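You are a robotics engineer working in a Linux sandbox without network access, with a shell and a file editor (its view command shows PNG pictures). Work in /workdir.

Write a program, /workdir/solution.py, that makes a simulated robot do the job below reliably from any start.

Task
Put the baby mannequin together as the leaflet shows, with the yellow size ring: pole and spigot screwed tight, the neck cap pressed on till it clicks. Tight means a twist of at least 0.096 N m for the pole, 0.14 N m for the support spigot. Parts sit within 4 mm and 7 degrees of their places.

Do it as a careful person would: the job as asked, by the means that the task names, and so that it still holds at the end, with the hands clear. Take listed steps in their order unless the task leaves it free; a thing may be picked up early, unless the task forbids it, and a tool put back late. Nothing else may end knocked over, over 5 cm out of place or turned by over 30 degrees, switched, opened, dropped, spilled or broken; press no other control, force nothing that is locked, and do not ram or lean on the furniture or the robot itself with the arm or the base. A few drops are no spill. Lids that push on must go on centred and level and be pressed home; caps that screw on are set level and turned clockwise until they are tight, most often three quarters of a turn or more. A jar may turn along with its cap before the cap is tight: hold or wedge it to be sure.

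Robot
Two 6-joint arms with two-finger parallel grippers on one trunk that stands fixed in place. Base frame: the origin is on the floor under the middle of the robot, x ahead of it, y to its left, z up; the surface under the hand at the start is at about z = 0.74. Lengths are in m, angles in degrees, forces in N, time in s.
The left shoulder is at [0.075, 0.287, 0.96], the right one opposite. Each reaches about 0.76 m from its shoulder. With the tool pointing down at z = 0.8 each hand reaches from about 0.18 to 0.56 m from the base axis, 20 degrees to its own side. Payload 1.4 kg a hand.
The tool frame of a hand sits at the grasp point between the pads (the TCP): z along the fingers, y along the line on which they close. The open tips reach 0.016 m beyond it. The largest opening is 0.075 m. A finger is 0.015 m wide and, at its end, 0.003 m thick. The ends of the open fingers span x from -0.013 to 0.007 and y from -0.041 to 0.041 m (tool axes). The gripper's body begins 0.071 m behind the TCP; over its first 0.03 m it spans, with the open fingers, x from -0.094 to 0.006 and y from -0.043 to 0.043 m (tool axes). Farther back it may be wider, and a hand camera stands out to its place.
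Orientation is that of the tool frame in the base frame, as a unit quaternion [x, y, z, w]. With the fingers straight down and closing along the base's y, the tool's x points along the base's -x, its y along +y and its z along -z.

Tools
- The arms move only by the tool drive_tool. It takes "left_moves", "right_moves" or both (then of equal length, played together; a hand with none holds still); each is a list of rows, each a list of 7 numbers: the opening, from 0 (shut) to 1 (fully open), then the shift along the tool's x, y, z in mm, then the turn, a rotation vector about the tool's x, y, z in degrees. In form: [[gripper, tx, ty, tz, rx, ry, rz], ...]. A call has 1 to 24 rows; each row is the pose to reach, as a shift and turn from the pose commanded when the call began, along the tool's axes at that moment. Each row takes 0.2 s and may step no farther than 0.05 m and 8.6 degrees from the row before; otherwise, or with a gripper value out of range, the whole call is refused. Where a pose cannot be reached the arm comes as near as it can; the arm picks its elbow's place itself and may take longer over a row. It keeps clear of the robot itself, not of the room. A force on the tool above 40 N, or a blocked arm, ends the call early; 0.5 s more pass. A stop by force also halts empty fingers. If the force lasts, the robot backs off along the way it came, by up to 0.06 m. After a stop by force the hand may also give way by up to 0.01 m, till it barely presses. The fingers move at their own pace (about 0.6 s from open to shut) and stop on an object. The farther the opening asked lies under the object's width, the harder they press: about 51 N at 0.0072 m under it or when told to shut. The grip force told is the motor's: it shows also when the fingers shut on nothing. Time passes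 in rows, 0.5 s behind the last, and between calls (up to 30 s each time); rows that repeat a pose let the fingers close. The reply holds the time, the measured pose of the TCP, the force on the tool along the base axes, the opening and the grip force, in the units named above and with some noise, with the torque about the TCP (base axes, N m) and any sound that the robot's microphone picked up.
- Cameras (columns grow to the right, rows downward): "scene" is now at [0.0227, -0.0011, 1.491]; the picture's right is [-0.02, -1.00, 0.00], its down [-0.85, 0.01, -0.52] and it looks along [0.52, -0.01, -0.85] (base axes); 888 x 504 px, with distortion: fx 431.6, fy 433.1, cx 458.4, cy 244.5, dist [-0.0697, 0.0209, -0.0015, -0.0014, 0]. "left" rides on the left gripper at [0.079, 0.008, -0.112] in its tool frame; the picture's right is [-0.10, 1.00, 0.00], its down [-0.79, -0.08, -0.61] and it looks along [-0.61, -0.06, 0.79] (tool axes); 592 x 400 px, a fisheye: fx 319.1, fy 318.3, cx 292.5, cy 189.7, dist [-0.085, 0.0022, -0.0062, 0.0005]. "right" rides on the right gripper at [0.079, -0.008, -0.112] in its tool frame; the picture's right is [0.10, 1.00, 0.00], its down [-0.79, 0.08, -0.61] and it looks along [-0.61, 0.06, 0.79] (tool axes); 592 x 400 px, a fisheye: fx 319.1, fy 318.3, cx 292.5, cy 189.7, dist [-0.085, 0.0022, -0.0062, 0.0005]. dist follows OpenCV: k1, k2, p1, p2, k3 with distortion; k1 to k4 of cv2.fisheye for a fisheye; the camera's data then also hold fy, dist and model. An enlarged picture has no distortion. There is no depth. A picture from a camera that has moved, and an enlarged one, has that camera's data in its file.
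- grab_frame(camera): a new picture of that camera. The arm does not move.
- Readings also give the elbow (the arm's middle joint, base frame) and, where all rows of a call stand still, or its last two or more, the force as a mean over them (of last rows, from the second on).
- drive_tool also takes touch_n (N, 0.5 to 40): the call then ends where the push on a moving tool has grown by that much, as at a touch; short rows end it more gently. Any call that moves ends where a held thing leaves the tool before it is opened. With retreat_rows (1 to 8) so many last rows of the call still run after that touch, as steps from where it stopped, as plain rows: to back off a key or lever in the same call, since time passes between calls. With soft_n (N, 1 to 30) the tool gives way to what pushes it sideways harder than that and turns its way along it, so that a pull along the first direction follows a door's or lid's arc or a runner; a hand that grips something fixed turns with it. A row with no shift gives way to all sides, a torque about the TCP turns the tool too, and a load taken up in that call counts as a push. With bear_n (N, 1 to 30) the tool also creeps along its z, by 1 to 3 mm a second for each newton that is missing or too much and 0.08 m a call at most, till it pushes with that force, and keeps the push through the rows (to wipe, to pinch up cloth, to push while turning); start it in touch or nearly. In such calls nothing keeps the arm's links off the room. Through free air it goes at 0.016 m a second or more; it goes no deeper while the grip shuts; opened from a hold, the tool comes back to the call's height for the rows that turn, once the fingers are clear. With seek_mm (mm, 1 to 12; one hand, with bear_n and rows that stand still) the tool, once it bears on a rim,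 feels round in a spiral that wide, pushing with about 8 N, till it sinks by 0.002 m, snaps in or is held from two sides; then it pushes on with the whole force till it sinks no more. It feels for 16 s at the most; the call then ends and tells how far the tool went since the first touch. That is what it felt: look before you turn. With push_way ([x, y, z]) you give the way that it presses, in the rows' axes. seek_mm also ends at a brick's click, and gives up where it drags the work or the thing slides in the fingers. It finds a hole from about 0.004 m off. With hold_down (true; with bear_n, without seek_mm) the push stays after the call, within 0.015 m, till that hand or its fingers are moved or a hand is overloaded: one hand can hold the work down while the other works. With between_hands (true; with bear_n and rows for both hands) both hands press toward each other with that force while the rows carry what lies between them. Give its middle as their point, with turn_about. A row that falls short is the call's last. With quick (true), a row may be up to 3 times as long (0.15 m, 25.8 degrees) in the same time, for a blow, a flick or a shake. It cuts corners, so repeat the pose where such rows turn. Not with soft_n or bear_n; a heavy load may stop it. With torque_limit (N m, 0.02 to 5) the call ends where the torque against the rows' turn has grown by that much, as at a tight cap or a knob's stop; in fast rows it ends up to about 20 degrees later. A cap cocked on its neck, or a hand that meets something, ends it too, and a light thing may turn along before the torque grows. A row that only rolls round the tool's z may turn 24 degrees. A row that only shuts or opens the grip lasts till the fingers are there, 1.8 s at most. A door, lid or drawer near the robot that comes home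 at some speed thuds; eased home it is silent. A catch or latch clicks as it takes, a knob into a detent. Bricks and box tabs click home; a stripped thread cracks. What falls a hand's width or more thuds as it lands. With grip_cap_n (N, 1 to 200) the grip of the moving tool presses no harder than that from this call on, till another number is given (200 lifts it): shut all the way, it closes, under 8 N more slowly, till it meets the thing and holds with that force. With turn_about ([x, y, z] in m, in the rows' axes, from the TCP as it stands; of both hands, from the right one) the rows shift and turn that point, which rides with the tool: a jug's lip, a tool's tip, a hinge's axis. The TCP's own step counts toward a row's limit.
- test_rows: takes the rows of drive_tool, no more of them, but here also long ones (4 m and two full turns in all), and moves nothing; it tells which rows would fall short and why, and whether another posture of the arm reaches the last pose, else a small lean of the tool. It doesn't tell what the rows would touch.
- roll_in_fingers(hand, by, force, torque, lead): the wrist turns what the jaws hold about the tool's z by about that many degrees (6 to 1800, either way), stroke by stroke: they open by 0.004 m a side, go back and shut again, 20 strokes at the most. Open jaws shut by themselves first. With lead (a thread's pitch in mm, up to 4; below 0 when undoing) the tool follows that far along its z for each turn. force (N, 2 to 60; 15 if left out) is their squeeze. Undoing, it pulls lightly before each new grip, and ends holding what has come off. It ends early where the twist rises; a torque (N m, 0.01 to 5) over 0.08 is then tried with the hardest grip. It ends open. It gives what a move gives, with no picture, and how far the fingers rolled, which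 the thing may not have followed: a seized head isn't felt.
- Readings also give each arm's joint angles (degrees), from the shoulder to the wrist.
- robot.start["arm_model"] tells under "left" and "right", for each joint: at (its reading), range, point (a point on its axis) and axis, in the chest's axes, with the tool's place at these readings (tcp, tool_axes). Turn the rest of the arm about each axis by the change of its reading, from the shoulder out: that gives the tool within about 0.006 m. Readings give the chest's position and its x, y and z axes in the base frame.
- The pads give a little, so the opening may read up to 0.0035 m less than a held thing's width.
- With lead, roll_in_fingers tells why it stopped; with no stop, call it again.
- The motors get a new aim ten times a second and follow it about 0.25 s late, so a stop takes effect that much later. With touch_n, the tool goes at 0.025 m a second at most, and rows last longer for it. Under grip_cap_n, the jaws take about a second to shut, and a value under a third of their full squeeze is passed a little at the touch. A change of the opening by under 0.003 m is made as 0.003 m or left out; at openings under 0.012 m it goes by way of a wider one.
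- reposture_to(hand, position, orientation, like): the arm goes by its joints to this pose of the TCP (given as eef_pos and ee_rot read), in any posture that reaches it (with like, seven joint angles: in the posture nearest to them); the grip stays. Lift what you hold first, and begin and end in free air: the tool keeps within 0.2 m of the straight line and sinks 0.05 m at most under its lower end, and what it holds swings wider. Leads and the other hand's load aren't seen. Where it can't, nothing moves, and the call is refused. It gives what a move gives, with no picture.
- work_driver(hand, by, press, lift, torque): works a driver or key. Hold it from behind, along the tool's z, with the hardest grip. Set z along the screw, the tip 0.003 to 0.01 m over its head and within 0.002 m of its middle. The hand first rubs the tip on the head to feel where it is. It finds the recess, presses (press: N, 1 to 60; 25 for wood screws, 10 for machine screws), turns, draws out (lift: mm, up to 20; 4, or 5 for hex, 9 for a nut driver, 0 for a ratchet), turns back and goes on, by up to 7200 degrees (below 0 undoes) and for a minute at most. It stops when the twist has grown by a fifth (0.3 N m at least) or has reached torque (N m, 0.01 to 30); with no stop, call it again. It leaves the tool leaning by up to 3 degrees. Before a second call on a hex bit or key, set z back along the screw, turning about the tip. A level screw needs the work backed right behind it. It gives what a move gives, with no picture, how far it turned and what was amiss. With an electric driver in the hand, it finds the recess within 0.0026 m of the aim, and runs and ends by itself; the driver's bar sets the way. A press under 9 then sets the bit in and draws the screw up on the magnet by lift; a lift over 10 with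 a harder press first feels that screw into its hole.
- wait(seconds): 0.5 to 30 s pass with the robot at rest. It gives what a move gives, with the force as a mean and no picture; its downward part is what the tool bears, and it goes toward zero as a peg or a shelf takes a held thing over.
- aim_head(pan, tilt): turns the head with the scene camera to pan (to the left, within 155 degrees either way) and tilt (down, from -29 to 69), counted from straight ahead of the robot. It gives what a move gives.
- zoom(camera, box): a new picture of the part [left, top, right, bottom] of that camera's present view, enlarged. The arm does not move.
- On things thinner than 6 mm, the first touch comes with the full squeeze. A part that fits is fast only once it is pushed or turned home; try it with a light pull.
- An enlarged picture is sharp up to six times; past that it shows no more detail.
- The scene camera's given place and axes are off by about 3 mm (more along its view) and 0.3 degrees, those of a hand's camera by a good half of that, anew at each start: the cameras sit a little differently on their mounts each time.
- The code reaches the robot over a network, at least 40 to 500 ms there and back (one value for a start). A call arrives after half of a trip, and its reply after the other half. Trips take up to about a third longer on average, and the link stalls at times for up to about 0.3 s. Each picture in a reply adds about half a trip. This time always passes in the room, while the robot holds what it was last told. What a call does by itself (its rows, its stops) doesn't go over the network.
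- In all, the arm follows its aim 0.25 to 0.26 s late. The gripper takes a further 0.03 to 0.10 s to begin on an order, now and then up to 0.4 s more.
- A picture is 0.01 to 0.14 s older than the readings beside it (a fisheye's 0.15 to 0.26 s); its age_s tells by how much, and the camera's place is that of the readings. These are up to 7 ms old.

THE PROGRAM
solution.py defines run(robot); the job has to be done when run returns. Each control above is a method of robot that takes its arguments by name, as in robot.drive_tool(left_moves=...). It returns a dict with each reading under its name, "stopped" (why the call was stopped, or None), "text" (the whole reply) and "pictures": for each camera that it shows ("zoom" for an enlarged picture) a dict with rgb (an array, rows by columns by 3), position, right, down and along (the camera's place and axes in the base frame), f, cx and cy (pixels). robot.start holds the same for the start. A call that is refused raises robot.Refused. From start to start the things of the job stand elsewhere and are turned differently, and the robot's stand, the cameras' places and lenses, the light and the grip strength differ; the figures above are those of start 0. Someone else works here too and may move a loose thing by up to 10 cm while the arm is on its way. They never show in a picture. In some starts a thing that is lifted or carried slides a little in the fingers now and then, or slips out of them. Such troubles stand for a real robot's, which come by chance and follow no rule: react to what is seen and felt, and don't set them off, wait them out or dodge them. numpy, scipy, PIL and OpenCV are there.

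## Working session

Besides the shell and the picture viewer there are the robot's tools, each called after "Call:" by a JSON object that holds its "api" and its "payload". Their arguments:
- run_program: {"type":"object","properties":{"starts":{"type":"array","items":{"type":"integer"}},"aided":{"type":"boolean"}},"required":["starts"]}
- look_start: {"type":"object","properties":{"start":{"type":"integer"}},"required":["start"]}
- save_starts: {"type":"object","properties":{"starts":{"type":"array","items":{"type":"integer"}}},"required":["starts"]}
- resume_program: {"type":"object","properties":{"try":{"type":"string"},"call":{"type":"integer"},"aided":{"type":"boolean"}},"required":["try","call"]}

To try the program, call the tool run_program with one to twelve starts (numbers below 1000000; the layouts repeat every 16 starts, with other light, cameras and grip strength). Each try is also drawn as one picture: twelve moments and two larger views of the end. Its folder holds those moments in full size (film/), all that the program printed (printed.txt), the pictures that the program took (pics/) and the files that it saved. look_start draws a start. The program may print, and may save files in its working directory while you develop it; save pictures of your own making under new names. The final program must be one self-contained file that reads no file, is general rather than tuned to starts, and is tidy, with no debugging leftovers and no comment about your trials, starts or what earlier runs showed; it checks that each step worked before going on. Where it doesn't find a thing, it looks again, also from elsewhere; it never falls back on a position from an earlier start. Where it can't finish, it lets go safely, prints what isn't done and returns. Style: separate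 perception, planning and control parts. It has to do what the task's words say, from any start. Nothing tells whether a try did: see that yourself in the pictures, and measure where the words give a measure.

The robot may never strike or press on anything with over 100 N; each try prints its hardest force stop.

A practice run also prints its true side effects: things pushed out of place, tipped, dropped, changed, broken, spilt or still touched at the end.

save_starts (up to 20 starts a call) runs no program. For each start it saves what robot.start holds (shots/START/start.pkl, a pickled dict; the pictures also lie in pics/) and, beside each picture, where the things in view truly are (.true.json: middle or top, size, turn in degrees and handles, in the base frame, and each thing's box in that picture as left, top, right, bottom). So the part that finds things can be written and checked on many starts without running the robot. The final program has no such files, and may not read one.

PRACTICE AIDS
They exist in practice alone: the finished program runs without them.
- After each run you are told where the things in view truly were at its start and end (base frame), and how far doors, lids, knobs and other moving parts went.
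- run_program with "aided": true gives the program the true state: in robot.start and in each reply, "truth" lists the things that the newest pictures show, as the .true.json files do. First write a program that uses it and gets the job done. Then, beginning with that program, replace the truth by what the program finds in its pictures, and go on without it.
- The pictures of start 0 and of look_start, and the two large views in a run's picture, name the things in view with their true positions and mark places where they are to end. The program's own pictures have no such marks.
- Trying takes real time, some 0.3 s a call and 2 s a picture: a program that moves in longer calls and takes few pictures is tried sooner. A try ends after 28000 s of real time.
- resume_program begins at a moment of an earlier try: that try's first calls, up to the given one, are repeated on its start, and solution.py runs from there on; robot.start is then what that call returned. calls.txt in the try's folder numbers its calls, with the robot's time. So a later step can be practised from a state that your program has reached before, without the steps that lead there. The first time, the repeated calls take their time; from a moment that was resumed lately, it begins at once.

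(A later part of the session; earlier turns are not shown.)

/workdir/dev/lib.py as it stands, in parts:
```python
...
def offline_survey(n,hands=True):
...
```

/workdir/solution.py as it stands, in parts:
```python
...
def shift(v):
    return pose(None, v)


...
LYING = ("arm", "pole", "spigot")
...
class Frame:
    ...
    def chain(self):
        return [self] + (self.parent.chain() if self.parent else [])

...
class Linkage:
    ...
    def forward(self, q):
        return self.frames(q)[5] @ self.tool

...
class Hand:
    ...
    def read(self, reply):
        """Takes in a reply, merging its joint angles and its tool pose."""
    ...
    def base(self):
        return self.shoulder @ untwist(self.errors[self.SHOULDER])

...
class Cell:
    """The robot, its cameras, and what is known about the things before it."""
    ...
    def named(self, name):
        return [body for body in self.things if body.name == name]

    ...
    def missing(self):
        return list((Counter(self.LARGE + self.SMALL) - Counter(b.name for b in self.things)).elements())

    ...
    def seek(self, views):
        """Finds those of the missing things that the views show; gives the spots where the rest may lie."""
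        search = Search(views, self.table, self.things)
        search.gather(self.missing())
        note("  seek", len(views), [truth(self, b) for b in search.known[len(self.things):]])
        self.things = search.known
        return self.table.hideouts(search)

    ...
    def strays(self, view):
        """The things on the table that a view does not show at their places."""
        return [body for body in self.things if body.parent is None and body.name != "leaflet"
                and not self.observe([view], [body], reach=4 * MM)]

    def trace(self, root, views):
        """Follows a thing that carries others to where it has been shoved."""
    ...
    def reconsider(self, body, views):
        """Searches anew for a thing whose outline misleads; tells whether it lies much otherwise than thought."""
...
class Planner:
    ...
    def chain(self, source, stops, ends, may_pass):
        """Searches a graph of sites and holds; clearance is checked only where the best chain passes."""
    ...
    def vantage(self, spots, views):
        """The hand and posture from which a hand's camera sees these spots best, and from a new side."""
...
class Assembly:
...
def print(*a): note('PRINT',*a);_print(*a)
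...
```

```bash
            self.drive.reach(T, self.lip(), 4 * MM, 0.004, free=False)

    def enter(self, aside):
        joint = self.joint
        aim = self.side * joint.offset + aside
        self.drive.reach(self.tool(aim + UP * 1.3 * self.HOVER, joint.tilt), self.lip(), 6 * MM)
        self.hover(aim)
        self.drive.lower(self.lip(), self.mouth() + aim, min(joint.bite, 4 * MM) if joint.tilt else joint.bite, 3.0)
        gaps(self, "lowered")
        if joint.tilt:
            self.hook()
        if not joint.tilt or joint.ways:
            self.stir()
        return self.entered()

    def left_to_go(self):
        return self.gap()[2] + self.joint.travel

    def settle(self):
        """Rights the part and pushes it down to its seat; tells whether it got there."""
        joint, gap = self.joint, self.gap()
        path = [self.tool(gap * (1, 1, 0) + UP * max(gap[2] - 3 * MM, -joint.travel))] if joint.tilt else []
        self.drive.push(self.lip(), -0.5 * UP, path + [self.tool(-UP * (joint.travel + MM))], pace=2.5 * MM)
        gaps(self, "slid")
        if self.body.name == "cap":
            return self.press()
        for way in (self.across, self.side):
            if self.left_to_go() > 2.5 * MM:
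                self.drive.push(self.lip(), -joint.force * UP, [self.tool(-UP * joint.travel)], 1.5 * way, 1.5 * MM)
                gaps(self, "pushed")
        self.drive.relax()
        self.look_anew()
        gaps(self, "seen")
        return self.left_to_go() < 3 * MM and norm(self.gap()[:2]) < 3 * MM

    def press(self):
        """Presses harder and harder till there is a click."""
        clicks = self.cell.clicks
        for force in (8, 14, 20, 26, 32):
            if self.cell.clicks == clicks:
                with contextlib.suppress(Stopped):
                    self.drive.push(self.lip(), -force * UP)
                gaps(self, f"pressed {force}")
        self.drive.relax()
        return self.cell.clicks > clicks

    def run(self):
        try:
            for aside in (0, 0.8, -0.8):
                self.look_anew()
                if self.enter(self.across * aside * MM) and self.settle():
                    return
                self.withdraw()
        except Trouble:
            self.withdraw()
            raise
        raise Trouble(f"the {self.body.name} does not go on")
EOF
sed -i 's/^import copy$/import contextlib\nimport copy/' src/00_head.py
cat > src/70_skills.py <<'EOF'


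class Screwing:
    """Turns a part that stands on its thread, stroke by stroke, till it is tight."""
    OPENING, BEARING = 0.044, 4.0

    def __init__(self, drive, body, first, last):
        self.cell, self.hand, self.drive, self.body = drive.cell, drive.hand, drive, body
        self.first, self.last, self.foot = first, last, body.chain()[-1]
        self.needed, height = THREADS[body.name]
        self.level = apply(body.world(), UP * height)[2] - 2 * MM

    def tool(self, azimuth, rise=0.0):
        return pose(leaning(azimuth, 0), (*self.foot.world()[:2, 3], self.level + rise))

    def azimuth(self):
        middle = (self.first + self.last) / 2
        return middle + wrap(yaw_of(self.hand.tool.T) + np.pi - middle)

    def twist(self, by):
        """Turns the tool clockwise about the thread, bearing down meanwhile; gives the torque it meets."""
        hand, drive, T = self.hand, self.drive, self.hand.tool.T
        angles = np.linspace(0, -by, int(by / (7 * DEG)) + 2)
        postures = np.array([hand.solve(turn(UP * a, self.foot.world()[:3, 3]) @ T) for a in angles])
        bearing = [hand.linkage.jacobian(q)[2] * -self.BEARING / drive.STIFFNESS for q in postures[1:]]
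        aims = drive.led(postures)[0] + bearing
        return drive.command([*aims, aims[-1]])[hand.name + "_torque"][2]

    def take(self):
        """Shuts the fingers on the part at the stroke's beginning."""
        hand, drive = self.hand, self.drive
        self.foot.unsettle(0.5)
        self.cell.confirm([self.cell.view(hand)], [self.foot], [hand], 3 * MM)
        drive.reach(self.tool(self.first), within=4 * MM)
        drive.trim(self.tool(self.first, hand.tool.T[2, 3] - self.level), within=1.5 * MM, tries=3)
        drive.set_grip(0, grip_cap_n=200)
        if hand.width < 0.012:
            raise Trouble(f"the {self.body.name} is not between the fingers")

    def run(self):
        drive, torques, turned, tight = self.drive, [], 0.0, False
        while turned < (TURNS + 2.5) * 2 * np.pi and not tight:
            self.take()
            count = int((self.first - self.last) / (50 * DEG)) + 1
            for left in range(count, 0, -1):
                before = self.azimuth()
                torques.append(self.twist((before - self.last) / left))
                turned += before - self.azimuth()
                tight = len(torques) > 8 and min(torques[-3:]) > np.median(torques[:-3]) + self.needed + 0.02
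                if tight:
                    break
            note("  stroke", turned / 2 / np.pi, np.array(torques[-(count - left + 1):]), self.hand.width / MM, self.hand.squeeze, truth(self.cell, self.body), truth(self.cell, self.foot))
            drive.relax()
            drive.set_grip(self.OPENING)
            if not tight:
                drive.follow([self.hand.solve(self.tool(a)) for a in np.linspace(self.azimuth(), self.first, 20)], 0.04)
        drive.retreat(UP * 0.05)
        return tight


# ======================================================================================
# Control: handling the parts
# ======================================================================================

class Handling:
    """Takes, carries, passes and sets down parts."""
    PARKED = np.array([-62, 4, 96, 78, 90, 0]) * DEG

    def __init__(self, cell, planner):
        self.cell, self.planner = cell, planner
        self.drives = {hand: Drive(cell, hand) for hand in cell.hands}

    def travel_to(self, hand, actual):
        drive = self.drives[hand]
        way = self.planner.room(hand).route(actual, drive.grip * OPEN)
        drive.follow([q - hand.bias(q - hand.bias(q)) for q in way], 0.02 if hand.load else 0.03)

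    def travel(self, hand, T):
        self.travel_to(hand, hand.solve(T) + hand.bias(hand.solve(T)))

    def park(self, *hands):
        for hand in hands:
            if np.abs(hand.q - self.PARKED).max() > 8 * DEG:
                self.travel_to(hand, self.PARKED + hand.bias(self.PARKED))

    def back_off(self, hand, by=Grasps.BACKS[-1]):
        self.drives[hand].retreat(hand.tool.T[:3, 2] * -by)

    def look_at_load(self, hand):
        hand.load.unsettle()
        self.cell.confirm(self.cell.views_of(hand.load, hand), [hand.load], [hand])

    def grip(self, hold, body):
        """Shuts the fingers on a part, which then moves with them."""
        hand, drive = hold.hand, self.drives[hold.hand]
        T = body.world() @ hold.T
        drive.trim(T, within=1.2 * MM)
        note("  trimmed", twist(inv(T) @ hand.tool.T) * 1e3)
        drive.set_grip(0, grip_cap_n=200)
        note("  width", hand.width / MM, hold.width / MM, hand.squeeze)
        if not -8 * MM < hand.width - hold.width < 4 * MM:
            drive.set_grip(hold.width + 2 * Grasps.SPARE)
            self.back_off(hand)
            raise Trouble(f"the fingers have missed the {body.name}")
        body.join(hand.tool)
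        body.T = shift(-EY * apply(body.T, hold.T[:3, 3])[1]) @ body.T
        hand.load = body

    def pick(self, hold, body):
        """Takes a part and lifts it, unless a close look shows it to lie much otherwise than was thought."""
        cell, hand, drive = self.cell, hold.hand, self.drives[hold.hand]
        planned = body.world() @ hold.T
        self.park(cell.other(hand))
        self.planner.tried.append((hand, planned))
        drive.grip = self.planner.opening(hold, body) / OPEN
        self.travel(hand, planned @ shift(UP * -Grasps.BACKS[-1]))
        body.unsettle(0.5)
        views = cell.views_of(body, hand)
        if body.name in LYING:
            cell.observe(views, [], [hand])
            if cell.reconsider(body, views + [cell.view(hand, body.middle(), 3 * body.shape.radius)]):
                return
        cell.confirm(views, [body], [hand])
        if norm((body.world() @ hold.T - planned)[:3, 3]) > 8 * MM:
            return
        drive.line(body.world() @ hold.T @ shift(UP * -0.02))
        cell.confirm(cell.views_of(body, hand), [body], [hand], 3 * MM)
        drive.line(body.world() @ hold.T)
        self.grip(hold, body)
        drive.retreat(UP * 0.04, free=False)
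        self.look_at_load(hand)

    def release(self, hand, parent=None):
        body = hand.load
        opening = self.planner.opening(Hold(hand, inv(body.T), hand.width + 2 * MM), body)
        body.join(parent)
        hand.load = None
        self.drives[hand].set_grip(opening)
        self.back_off(hand)

    def lower_to_table(self, hand, goal):
        """Sets the load down from just above this pose, and lets it go."""
        body, drive = hand.load, self.drives[hand]
        drive.reach(shift(UP * 5 * MM) @ goal @ inv(body.T), within=4 * MM)
        for _ in range(3):
            down = UP * (TABLE_Z - 2 * MM - self.cell.floor_gap(body))
            drive.push(apply(body.T, body.shape.centre), -1.5 * UP, [shift(down) @ hand.tool.T])
            if self.cell.floor_gap(body) < TABLE_Z + 1.5 * MM:
                break
        drive.relax()
        note("  put down", twist(inv(goal) @ body.world()) * 1e3)
        self.release(hand)
        if body.name not in LYING and body.T[2, 2] > np.cos(15 * DEG):
            body.T = pose(rot(swing(body.T[:3, 2], UP)) @ body.T[:3, :3], (*body.T[:2, 3], TABLE_Z))
        body.spread = 2 * body.slack()

    def put_down(self, hand, goal):
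        body = hand.load
        self.travel(hand, shift(UP * 0.04) @ goal @ inv(body.T))
        self.look_at_load(hand)
        self.lower_to_table(hand, goal)
        self.cell.confirm(self.cell.views_of(body, hand), [body], [hand], 7 * MM)

    def hand_over(self, hold, body):
        cell, taker, giver = self.cell, hold.hand, self.cell.other(hold.hand)
        place = self.planner.meeting(Hold(giver, inv(body.T), giver.width), hold, self.planner.rooms([body]))
        self.park(taker)
        self.travel(giver, place @ inv(body.T))
        self.look_at_load(giver)
        self.drives[taker].grip = 1.0
        self.travel(taker, body.world() @ hold.T @ shift(UP * -0.06))
        for back in (0.025, 0):
            cell.confirm([cell.view(giver), *cell.views_of(body, taker)], [body], cell.hands)
            self.drives[taker].line(body.world() @ hold.T @ shift(UP * -back))
        self.grip(hold, body)
        giver.load = None
        self.drives[giver].set_grip(OPEN)
        self.back_off(giver, 0.06)
        self.park(giver)
        self.look_at_load(taker)

    def shove(self, nudge, body):
        """Pushes or draws a part along the table with shut fingers."""
        cell, hand, drive = self.cell, nudge.hand, self.drives[nudge.hand]
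        self.park(cell.other(hand))
        drive.grip, middle = 0.0, body.middle()
        self.travel(hand, nudge.tool @ shift(UP * -Grasps.BACKS[-1]))
        for back in (0.015, 0):
            cell.confirm(cell.views_of(body, hand), [body], [hand])
            drive.line(shift(body.middle() - middle) @ nudge.tool @ shift(UP * -back))
        begin = shift(body.middle() - middle) @ nudge.tool
        drive.trim(begin, Nudge.TIP, 1.5 * MM)
        for t in (0.5, 1):
            drive.line(shift(nudge.move * t) @ begin, 0.005, free=False)
        body.T = shift(nudge.move - unit(nudge.move) * 6 * MM) @ body.T
        drive.retreat(UP * 0.02 - hand.tool.T[:3, 2] * 0.02)
        body.unsettle(3)
        cell.confirm(cell.views_of(body, hand), [body], [hand], 10 * MM)

    def fetch(self, body, goals, rise=0.04, exact=True, depth=0):
        """Gets a part into a hand that can take it to one of the goal poses; gives that hand and pose."""
        cell, planner = self.cell, self.planner
        for _ in range(14):
            hand = cell.holder_of(body)
            hindrance = None if hand or depth > 1 else planner.hindrance(body)
            if hindrance:
                self.set_aside(hindrance, body.middle(), depth + 1)
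                continue
            plan = planner.plan(body, goals, rise, exact)
            planned(cell, body, plan)
            if plan.goal is None:
                nudge = None if hand else planner.nudge(body)
                if nudge is None:
                    break
                self.shove(nudge, body)
            elif not hand:
                self.pick(plan.holds[0], body)
            elif len(plan.holds) > 1:
                self.hand_over(plan.holds[1], body)
            elif plan.final:
                return hand, plan.goal
            else:
                self.put_down(hand, plan.goal)
        raise Trouble(f"found no way to handle the {body.name}")

    def set_aside(self, body, away=None, depth=0):
        """Moves a part to a free place where it can be taken well when it is its turn."""
        note("set aside", body.name)
        places, rooms = self.planner.free_places(body, 6, away), self.planner.later_rooms(body)
        handy = [T for T in places if self.planner.effort(body, rooms, T) < 2.5]
        self.put_down(*self.fetch(body, handy or places, exact=False, depth=depth))

    def unload(self, hand):
        """Sets down whatever a hand holds, even if it is not sure how that sits in the fingers."""
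        body = hand.load
        body.unsettle(2)
        self.cell.observe(self.cell.views_of(body, hand), [body], [hand], 8 * MM)
        goal = self.planner.landing_place(hand)
        self.travel(hand, shift(UP * 0.04) @ goal @ inv(body.T))
        self.lower_to_table(hand, goal)

    def recover(self):
        """Leaves both hands empty and parked."""
        for hand in sorted(self.cell.hands, key=lambda hand: hand.load is not None):
            drive = self.drives[hand]
            drive.relax()
            if not hand.load and np.abs(hand.q - self.PARKED).max() > 8 * DEG:
                if hand.width > 4 * MM and drive.grip == 0:
                    drive.set_grip(hand.width + Grasps.SPARE)
                if self.planner.room(hand).gap(hand.actual(), tool_balls(hand.width)) < 0.015:
                    self.back_off(hand)
            if hand.load:
                self.unload(hand)
            self.park(hand)
EOF
cat > src/80_job.py <<'EOF'


# ======================================================================================
# The job
# ======================================================================================

class Assembly:
    STEPS = (("cover", 1), ("pole", 1), ("yellow", 1), ("spigot", 1), ("hip", 1), ("waist", 1), ("chest", 1),
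             ("arm", 1), ("arm", 2), ("neck", 1), ("cap", 1))
    LOOKOUTS = np.array([(10, 9, 91, 80, 94, -65), (26, 12, 82, 62, 76, -31), (17, 10, 89, 79, 90, 2),
                         (15, 23, 67, 80, 95, 34)]) * DEG
    TRIES = 7

    def __init__(self, robot):
        self.cell = Cell(robot)
        self.planner = Planner(self.cell)
        self.handling = Handling(self.cell, self.planner)
        self.tight = []

    def survey(self):
        """Finds the things from the head, then from both hands, which also shows how the arms truly stand."""
        cell, handling = self.cell, self.handling
        for drive in handling.drives.values():
            drive.follow([handling.PARKED])
        cell.call("aim_head", pan=8, tilt=56)
        views = [cell.survey()]
        for hand in cell.hands:
            mounted = False
            for q in self.LOOKOUTS:
                handling.travel_to(hand, q + hand.bias(q))
                mounted = mounted or cell.find_mount(hand)
                views.append(cell.locate(hand))
            handling.park(hand)
        cell.things = [body for body in cell.things if body.name not in LYING]
        self.explore(views, ORDER + ("foot",))

    def explore(self, views, names):
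        """Looks for what is missing, from more and more sides, till all things of these names are found."""
        cell, handling = self.cell, self.handling
        for _ in range(7):
            hideouts = cell.seek(views)
            if not len(hideouts) or not set(names) & set(cell.missing()):
                break
            hand, posture = self.planner.vantage(hideouts, views)
            handling.park(cell.other(hand))
            handling.travel_to(hand, posture)
            views.append(cell.locate(hand))
        handling.park(*cell.hands)

    def review(self, name):
        """Makes sure where the things are, and above all those of this name."""
        cell = self.cell
        self.handling.park(*cell.hands)
        if cell.strays(cell.overview(800.0)) or set(ORDER) & set(cell.missing()):
            view = cell.overview().freeze()
            for body in cell.strays(view):
                note("stray", truth(cell, body))
                if len(cell.family(body)) > 1:
                    cell.trace(body, [view])
                else:
                    cell.forget(body)
            self.explore([view], (name, "foot"))
        if not cell.named("foot"):
            raise Trouble("the foot is not to be seen")

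    def place_foot(self):
        foot = self.cell.named("foot")[0]
        place = self.planner.foot_place(foot)
        if place is not None and not self.planner.tried:
            self.handling.put_down(*self.handling.fetch(foot, [place], exact=False))

    def clear_the_way(self):
        """Moves the parts that would be hard to take once the mannequin has grown."""
        planner = self.planner
        for body in [b for b in self.cell.things if b.name in ORDER[ORDER.index("hip") + 1:]]:
            later = planner.effort(body, planner.later_rooms(body))
            if later > planner.HARD and planner.effort(body, planner.rooms([body])) < later - 2:
                self.handling.set_aside(body)

    def mount(self, name):
        cell, handling, joint = self.cell, self.handling, JOINTS[name]
        host = cell.mounted(joint.host)[0]
        body, goals = self.planner.next_part(name)
        before = host.world()
        hand, goal = handling.fetch(body, goals, joint.rise)
        self.planner.tried.append((hand, goal @ inv(body.T)))
        handling.travel(hand, shift(UP * joint.rise) @ goal @ inv(body.T))
        insertion = Insertion(handling.drives[hand], host, inv(before) @ goal)
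        insertion.run()
        handling.release(hand, host)
        body.T, body.spread = insertion.seat.copy(), body.slack()
        self.check_seat(body, hand)

    def check_seat(self, body, hand):
        """Takes a part for loose again if it is not seen to be home."""
        cell, host, seat = self.cell, body.parent, body.T.copy()
        for member in cell.family(body):
            member.unsettle()
        body.spread = body.leeway(1.5, 2)
        seen = cell.observe(cell.views_of(body, hand), [body], [hand], 4 * MM)
        off, askew = norm(apply(body.T, body.shape.centre) - apply(seat, body.shape.centre)), angle(body.T[:3, 2], UP)
        note("  seat", seen, off / MM, askew / DEG, truth(cell, body), truth(cell, host))
        if not seen or off > 4 * MM or askew > 7 * DEG:
            body.join(None)
            raise Trouble(f"the {body.name} is not home")
        body.T, body.spread = seat, body.slack()

    def screw(self, body):
        cell, handling = self.cell, self.handling
        hand, first, last = self.planner.strokes(body, apply(body.world(), UP * (THREADS[body.name][1] - 2 * MM)))
        note("screw", hand.name, first / DEG, last / DEG)
        screwing = Screwing(handling.drives[hand], body, first, last)
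        handling.park(cell.other(hand))
        handling.drives[hand].grip = screwing.OPENING / OPEN
        handling.travel(hand, screwing.tool(first, 0.05))
        cell.confirm([cell.view(hand), cell.view(hand, body.middle(), 0.1)], [body], [hand], 4 * MM)
        if not screwing.run():
            raise Trouble(f"the {body.name} does not get tight")
        body.T = pose(rot(UP * yaw_of(body.T)), JOINTS[body.name].seat[:3, 3] - UP * TURNS * PITCH)
        self.tight.append(body)

    def undone(self):
        return [(name, count) for name, count in self.STEPS if len(self.cell.mounted(name)) < count
                or name in THREADS and self.cell.mounted(name)[0] not in self.tight]

    def do(self, name, count):
        self.review(name)
        if len(self.cell.mounted(name)) < count:
            if name == "cover":
                self.place_foot()
            if name == "hip":
                self.clear_the_way()
            self.mount(name)
        if name in THREADS:
            self.screw(self.cell.mounted(name)[0])
        self.planner.tried.clear()

    def run(self):
        self.survey()
        tries = Counter()
        while self.undone() and tries[self.undone()[0]] < self.TRIES:
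            step = self.undone()[0]
            tries[step] += 1
            stage(self, step)
            try:
                self.do(*step)
            except Trouble as trouble:
                print(f"The {step[0]}: {trouble}.")
                stage(self, "trouble")
                self.recover()
        self.recover()

    def recover(self):
        for _ in range(3):
            try:
                return self.handling.recover()
            except Trouble as trouble:
                print(f"While letting go: {trouble}.")


def run(robot):
    assembly = Assembly(robot)
    try:
        assembly.run()
    except Trouble as trouble:
        print(f"Cannot go on: {trouble}.")
    left = [name for name, _ in assembly.undone()]
    print("Not done: " + ", ".join(left) + "." if left else "The mannequin is put together.")
EOF
python - <<'EOF'
def sub(path, old, new, count=1):
    s=open(path).read()
    assert old in s, (path, old)
    open(path,'w').write(s.replace(old,new,count))
sub('/workdir/src/70_skills.py','''            down = UP * (TABLE_Z - 2 * MM - self.cell.floor_gap(body))
''','''            down = UP * (TABLE_Z - 2 * MM - body.lowest())
''')
sub('/workdir/src/70_skills.py','if self.cell.floor_gap(body) < TABLE_Z','if body.lowest() < TABLE_Z')
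sub('/workdir/src/55_plans.py','''    def foot_place(self, foot):''','''    def landing_place(self, hand):
        """A pose on the table where a hand can leave its load: at rest, or else as it hangs."""
        body, table, room = hand.load, self.cell.table, self.room(hand)
        plan = self.plan(body, self.free_places(body), stops=False)
        if len(plan.holds) == 1:
            return plan.goal
        spots = np.mgrid[0.33:0.64:0.01, -0.55:0.55:0.01, 0:1].reshape(3, -1).T
        spare = table.spare([b for b in self.cell.things if b is not body])[table.index(spots)]
        lowest = min(body.lowest(), (apply(hand.tool.T, tool_balls(OPEN)[:, :3])[:, 2] - tool_balls(OPEN)[:, 3]).min())
        moves = poses(np.eye(3), spots - body.middle() * (1, 1, 0) + UP * (TABLE_Z - lowest))
        actual = hand.rough(moves @ hand.tool.T)
        usable = np.flatnonzero(hand.margin(actual) > 3 * DEG)
        if not len(usable):
            raise Trouble(f"found no place for the {body.name}")
        worth = np.minimum(spare[usable] - body.shape.radius, room.gaps(actual[usable], tool_balls(OPEN))[1])
        return moves[usable[worth.argmax()]] @ body.world()

    def foot_place(self, foot):''')
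EOF
cat > dev/harness.py <<'EOF'

# ---------------------------------------------------------------- dev harness
import pickle, os, time, sys, traceback
from PIL import Image
np.set_printoptions(precision=2, suppress=True, linewidth=170)
NAMES={'mannequin foot':'foot','cover ring':'cover','yellow size ring':'yellow','hip piece':'hip','waist piece':'waist','chest piece':'chest','neck piece':'neck','mannequin arm':'arm','pole':'pole','support spigot':'spigot','neck cap':'cap','peg board':'board','arm holder':'holder','blue size ring':'blue'}
_out=open('out.txt','w');_print=print;START=int(os.getcwd().split('start')[-1]) if 'start' in os.getcwd() else -1
def _r(x): return round(float(x),2) if isinstance(x,(float,np.floating)) else type(x)(_r(y) for y in x) if isinstance(x,(list,tuple)) else x
def note(*a): _print(*[_r(x) for x in a],file=_out,flush=True)
def print(*a): note('PRINT',*a);_print(*a)
class Spy:
    def __init__(s,robot): s.r=robot;s.start=robot.start;s.Refused=robot.Refused;s.n=0;s.log=[];s.truth=robot.start.get('truth');s.last=robot.start;s.spent={};s.t0=time.time();s.time=0
    def __getattr__(s,k):
        def f(**a):
            t=time.time();r=getattr(s.r,k)(**a);s.n+=1;s.last=r;u=s.spent.setdefault(k,[0,0]);u[0]+=1;u[1]+=time.time()-t;s.time=r.get('time',s.time)
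            if r.get('truth') and r.get('pictures'): s.truth=r['truth']+[t for t in s.truth or [] if t['name'] not in [u['name'] for u in r['truth']]]
            s.log.append((s.n,k,a,{x:y for x,y in r.items() if x not in('pictures','truth')}));return r
        return f
_vi=View.__init__
def _keep(self,picture,*a): _vi(self,picture,*a);self.rgb=picture['rgb']
View.__init__=_keep
def rgb_of(v):
    w,b,g=cv2.split(v.tones)[:3];m=b-g/3;return (np.exp(cv2.merge([m+w/2,m+g,m-w/2]))-10).clip(0,255).astype(np.uint8)
def draw(view,fit=None,bodies=()):
    big=view.rgb.shape[:2]!=view.tones.shape[:2];img=rgb_of(view) if big else view.rgb.copy()
    es=[e for e in fit.edges if e.view is view] if fit else [Edges(view,b,list(bodies),.002,300) for b in bodies]
    for e in es:
        if not e.count: continue
        P=view.project(apply(e.body.world(),e.local));fo=e.found if fit else np.ones(len(P))
        for p,f in zip(P,fo): cv2.circle(img,tuple(int(x) for x in p*16),14,(0,255,0) if f>.4 else (255,0,0),-1,cv2.LINE_AA,4)
    return img
def sheet(name,imgs):
    im=Image.new('RGB',(sum(i.shape[1] for i in imgs),max(i.shape[0] for i in imgs)));x=0
    for i in imgs: im.paste(Image.fromarray(i),(x,0));x+=i.shape[1]
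    im.save(name+'.jpg',quality=85)
def truth(cell,b):
    ts=[t for t in cell.robot.truth or [] if NAMES.get(t['name'])==b.name]
    if not ts: return f'<{b.name} {np.round(b.middle()*1e3).astype(int)} t{np.degrees(angle(b.world()[:3,2],UP)):.0f}>'
    t=min(ts,key=lambda t:norm(t['centre']-b.middle()))
    return f"<{b.name} {np.round(np.array(t['centre'])*1e3).astype(int)} y{t['yaw']:.0f} t{t['tilt']} err {np.round((b.middle()-t['centre'])/MM,1)} t{np.degrees(angle(b.world()[:3,2],UP)):.0f}>"
def mark(body,*a): body.marks=a
def report(cell,views,sought,hands,priors,fit,scale):
    bad=any(fit.denies(b) for b in [*sought,*[None]*bool(hands)])
    if hands or bad or scale:
        moved={id(p.frame):p.miss() for p in priors}
        note(f'    @{cell.robot.n} look{"*" if scale else ""}{" DENIED" if bad else ""} all {fit.support()[0]:.2f}',*[f'{h.name[0]}{norm(moved[id(h.tool)][:3])/MM:.1f}' for h in hands],
             *[f"{b.name} {[round(float(fit.support(b,v)[0]),2) for v in views]} n{fit.support(b)[1]:.0f} d{norm(moved[id(b)][:3])/MM:.1f}/{norm(moved[id(b)][3:])/DEG:.1f} {truth(cell,b)}" for b in sought])
        sheet(f'{cell.robot.n:04d}_{"_".join(b.name for b in sought)}{"_wide" if scale else ""}',[draw(v,fit) for v in views])
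def heard(r):
    s=' | '.join(l for l in r['text'].split('\n') if not any(l.startswith(k) for k in('left_','right_','chest','head','time','truth','left joints','right joints')))[:400]
    if s.strip(): note('    HEARD',s)
def gaps(ins,what):
    g=ins.gap()/MM;note(f'  @{ins.cell.robot.n} {what}',np.array([g@ins.side,g@ins.across,g[2]]),f'of {ins.joint.travel/MM:.0f}',ins.hand.force)
def planned(cell,body,plan):
    note(f'plan {body.name} @{cell.robot.n} cpu{time.process_time():.0f}',plan.cost,[f'{h.hand.name[0]} w{h.width/MM:.0f} t{np.degrees(angle((body.world()@h.T)[:3,2],-UP)):.0f}' for h in plan.holds],plan.final,plan.goal is not None and (plan.goal[:3,3]/MM).astype(int))
def save_state(job,name):
    c=job.cell;fr={id(h.tool):h.name for h in c.hands};fr.update({id(b):i for i,b in enumerate(c.things)})
    d=dict(n=c.robot.n,head=c.head.T,things=[(b.name,b.T,b.spread,fr.get(id(b.parent)),b in job.tight) for b in c.things],table={k:v for k,v in vars(c.table).items() if k!='points'},tried=[(h.name,T) for h,T in job.planner.tried],
      hands=[({k:getattr(h,k) for k in('errors','covariance','lash','mount','q','width')},fr.get(id(h.load)),{k:v for k,v in vars(job.handling.drives[h]).items() if k not in('cell','hand')}) for h in c.hands])
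    pickle.dump(d,open(name+'.pkl','wb'))
def stage(job,step):
    r=job.cell.robot;name=step if isinstance(step,str) else f'{step[0]}{step[1]}'
    if name=='trouble': note(*traceback.format_exc().split('\n')[-12:-1:2])
    note(f'===== {name} @{r.n} sim {r.time:.0f} real {time.time()-r.t0:.0f} cpu {time.process_time():.0f}');save_state(job,f'state_{r.n:04d}_{name}')
def restore(job,d,now=None):
    c=job.cell;c.head=Frame(d['head']);c.things=[Body(n,SHAPES[n],T) for n,T,*_ in d['things']];c.table=t=Table.__new__(Table);vars(t).update(d['table'])
    t.points=np.dstack([np.moveaxis(np.indices(t.SIZE),0,-1)*t.CELL+t.CORNER,np.full(t.SIZE,TABLE_Z)])
    fr={h.name:h.tool for h in c.hands};fr.update(dict(enumerate(c.things)))
    for b,(_,_,sp,par,tight) in zip(c.things,d['things']): b.spread=sp;b.parent=fr.get(par);job.tight+=[b]*tight
    job.planner.tried=[(c.hands[HANDS.index(n)],T) for n,T in d['tried']]
    for h,(v,load,dr) in zip(c.hands,d['hands']):
        vars(h).update(v);h.load=fr.get(load);vars(job.handling.drives[h]).update(dr);h._place()
        if now: h.read(now)
def finish(r):
    pickle.dump(r.log,open('log.pkl','wb'));import resource
    note('END sim',r.time,'real',round(time.time()-r.t0),'cpu',round(time.process_time()),'MB',resource.getrusage(0).ru_maxrss//1024,{k:(n,round(t)) for k,(n,t) in r.spent.items()})
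_run=run;RESUME=None
def run(robot):
    spy=Spy(robot)
    if RESUME:
        d=pickle.load(open(RESUME,'rb'));now=spy.start;spy.start=pickle.load(open(os.path.dirname(RESUME)+'/start.pkl','rb'));spy.n=d['n'];Assembly.survey=lambda job: restore(job,d,now)
    pickle.dump(spy.start,open('start.pkl','wb'))
    try: _run(spy)
    except Exception: note(traceback.format_exc());raise
    finally: finish(spy)
EOF
cat > dev/build.sh <<'EOF'
#!/bin/bash
# dev/build.sh [experiment.py]: solution.py = src + harness (+ experiment);  dev/build.sh final: src without the dev lines
cd /workdir
if [ "$1" = final ]; then cat src/*.py | grep -v -E '^\s*(note|report|mark|heard|gaps|planned|stage)\(' > solution.py
else cat src/*.py dev/harness.py $1 > solution.py; fi
python -c "import ast;ast.parse(open('solution.py').read())"
EOF
cat >> dev/lib.py <<'EOF'
_h=open('/workdir/dev/harness.py').read()
exec(_h[_h.index('def truth('):_h.index('def finish(')])
def report(*a): pass
class Quiet:
    n=0;truth=None;time=0;Refused=Exception
    def __init__(s,start): s.start=start
Fake.truth=Replay.truth=None
def state(path):
    path=glob.glob('/workdir/runs/'+path+'*.pkl')[0]
    job=Assembly(Quiet(pickle.load(open(os.path.dirname(path)+'/start.pkl','rb'))));restore(job,pickle.load(open(path,'rb')));return job
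EOF
dev/build.sh; python -m pyflakes solution.py 2>&1 | head; grep -n "planned" src/*.py
```

```text
python3.13: No module named pyflakes
src/70_skills.py:112:        planned = body.world() @ hold.T
src/70_skills.py:114:        self.planner.tried.append((hand, planned))
src/70_skills.py:116:        self.travel(hand, planned @ shift(UP * -Grasps.BACKS[-1]))
src/70_skills.py:124:        if norm((body.world() @ hold.T - planned)[:3, 3]) > 8 * MM:
src/70_skills.py:210:            planned(cell, body, plan)
```

```bash
cd /workdir; sed -i 's/planned = body.world() @ hold.T/expected = body.world() @ hold.T/; s/(hand, planned))/(hand, expected))/; s/self.travel(hand, planned @/self.travel(hand, expected @/; s/hold.T - planned)/hold.T - expected)/' src/70_skills.py
cat > dev/lint.py <<'EOF'
import ast,builtins,symtable,sys,re
src=open(sys.argv[1] if len(sys.argv)>1 else '/workdir/solution.py').read()
top=symtable.symtable(src,'s','exec');G={s.get_name() for s in top.get_symbols() if s.is_assigned() or s.is_imported() or s.is_namespace()}|set(dir(builtins))
def walk(t):
    for s in t.get_symbols():
        if s.is_global() and s.get_name() not in G: print('undefined',s.get_name(),'in',t.get_name())
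    for c in t.get_children(): walk(c)
walk(top)
tree=ast.parse(src);defs={n.name for n in ast.walk(tree) if isinstance(n,(ast.FunctionDef,ast.ClassDef))}
stored={n.attr for n in ast.walk(tree) if isinstance(n,ast.Attribute) and isinstance(n.ctx,ast.Store)}|{n.id for n in ast.walk(tree) if isinstance(n,ast.Name) and isinstance(n.ctx,ast.Store)}
used={n.attr for n in ast.walk(tree) if isinstance(n,ast.Attribute) and isinstance(n.ctx,ast.Load)}|{n.id for n in ast.walk(tree) if isinstance(n,ast.Name) and isinstance(n.ctx,ast.Load)}
import numpy as np,cv2,itertools,scipy.spatial as sp,functools,contextlib,copy,collections
ext=set()
for m in (np,np.ndarray,np.linalg,np.random,np.random.Generator,np.maximum,cv2,itertools,sp.cKDTree,sp.transform.Rotation,list,dict,str,set,functools,contextlib,copy,collections.Counter): ext|=set(dir(m))
print('unknown attrs',sorted({n.attr for n in ast.walk(tree) if isinstance(n,ast.Attribute)}-defs-stored-ext))
print('unused',sorted((defs|stored)-used-{'__init__','_'}))
EOF
cat > exp/e30.py <<'EOF'
if START%16 in (4,5,6,7):
    Cell.mounted=lambda s,name:[b for b in s.named(name) if b.chain()[-1] in s.named('hip')]
    Assembly.STEPS=(('waist',1),('chest',1),('neck',1),('cap',1),('arm',1),('arm',2)) if START%2 else Assembly.STEPS[5:]
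EOF
dev/build.sh exp/e30.py; python dev/lint.py
export OMP_NUM_THREADS=1 OPENBLAS_NUM_THREADS=1; cat > /tmp/t.py <<'EOF'
exec(open('/workdir/dev/lib.py').read())
c,views=offline_survey(40);print(c.missing())
c.things=[b for b in c.things if b.name not in LYING];t=time.time();h=c.seek(views);print(c.missing(),len(h),time.time()-t)
p=Planner(c);t=time.time();hand,q=p.vantage(h,views);print(hand.name,np.degrees(q),hand.base()@hand.linkage.forward(q),time.time()-t)
t=time.time();print([b.name for b in c.strays(views[0])],time.time()-t)
b=c.named('pole')[0];t=time.time();print(c.reconsider(b,views[:1]+views[5:7]),time.time()-t)
f=c.named('foot')[0];T=f.T.copy();f.T=shift((.05,.03,0))@f.T;t=time.time();c.trace(f,views[:1]);print((f.T-T)[:3,3],time.time()-t)
EOF
python /tmp/t.py
```

```text
unknown attrs ['dirname', 'format_exc', 'fromarray', 'getcwd', 'getrusage', 'grab_frame', 'new', 'paste', 'process_time', 'ru_maxrss', 'zoom']
unused ['__getattr__', 'on_level']
  seek 1 ['<neck [ 419 -432  762] t0>', '<yellow [ 434 -319  749] t0>', '<blue [ 537 -280  749] t0>', '<cap [ 543 -466  754] t0>', '<arm [ 586 -237  806] t20>', '<spigot [ 676 -132  756] t92>', '<cover [737   8 746] t0>', '<pole [514 -99 757] t76>']
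  locate left 0.7813431410998886 206.27458925037058 [-0.855  0.874 -1.772 17.589 10.444 81.649]
  locate left 0.7855678462693222 353.1127468980603 [-1.062  1.111 -0.285 -7.484 -5.304  1.9  ]
  locate left 0.8005591266602369 346.24182228055247 [ 0.472  1.356 -0.588  2.937 -3.279 -4.057]
  locate left 0.794212614781073 509.0902860746678 [ 0.168  1.122 -0.577 -1.486  0.902 -1.217]
  locate right 0.7951711229934848 283.8760909086741 [  1.942   0.798  -2.012  -3.714 -16.053  39.089]
  locate right 0.7520104632152387 305.6922532969945 [-1.295  2.537  0.288 -5.86  -4.603  1.724]
  locate right 0.7935310994890297 438.4259324676889 [-0.015 -0.051 -0.089  1.523 -2.718  4.714]
  locate right 0.7953870255926895 462.51755538214894 [ 0.227 -0.21   0.531 -1.174 -1.497  1.842]
['arm']
  seek 9 ['<arm [ 581 -235  808] t16>', '<spigot [ 680 -133  753] t94>', '<pole [ 517 -101  752] t89>']
['arm'] 985 17.170203685760498
left [-43.576  56.99   44.151  68.743  63.583 -92.534] [[-0.521  0.734  0.437  0.486]
 [ 0.732  0.647 -0.214  0.644]
 [-0.44   0.208 -0.874  0.882]
 [ 0.     0.     0.     1.   ]] 0.3551211357116699
[] 0.14581298828125
  reconsider [np.float64(0.41), np.float64(0.26), np.float64(0.43), np.float64(0.31), np.float64(0.35), np.float64(0.13), np.float64(0.27), np.float64(0.23), np.float64(0.14)] 0.6953015735693306 [np.float64(0.413221947210766), np.float64(0.4332869021017783)] <pole [ 517 -100  752] t89> <pole [ 519 -101  750] t89>
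False 2.37416672706604
[-0.  0.  0.] 0.4934861660003662
```

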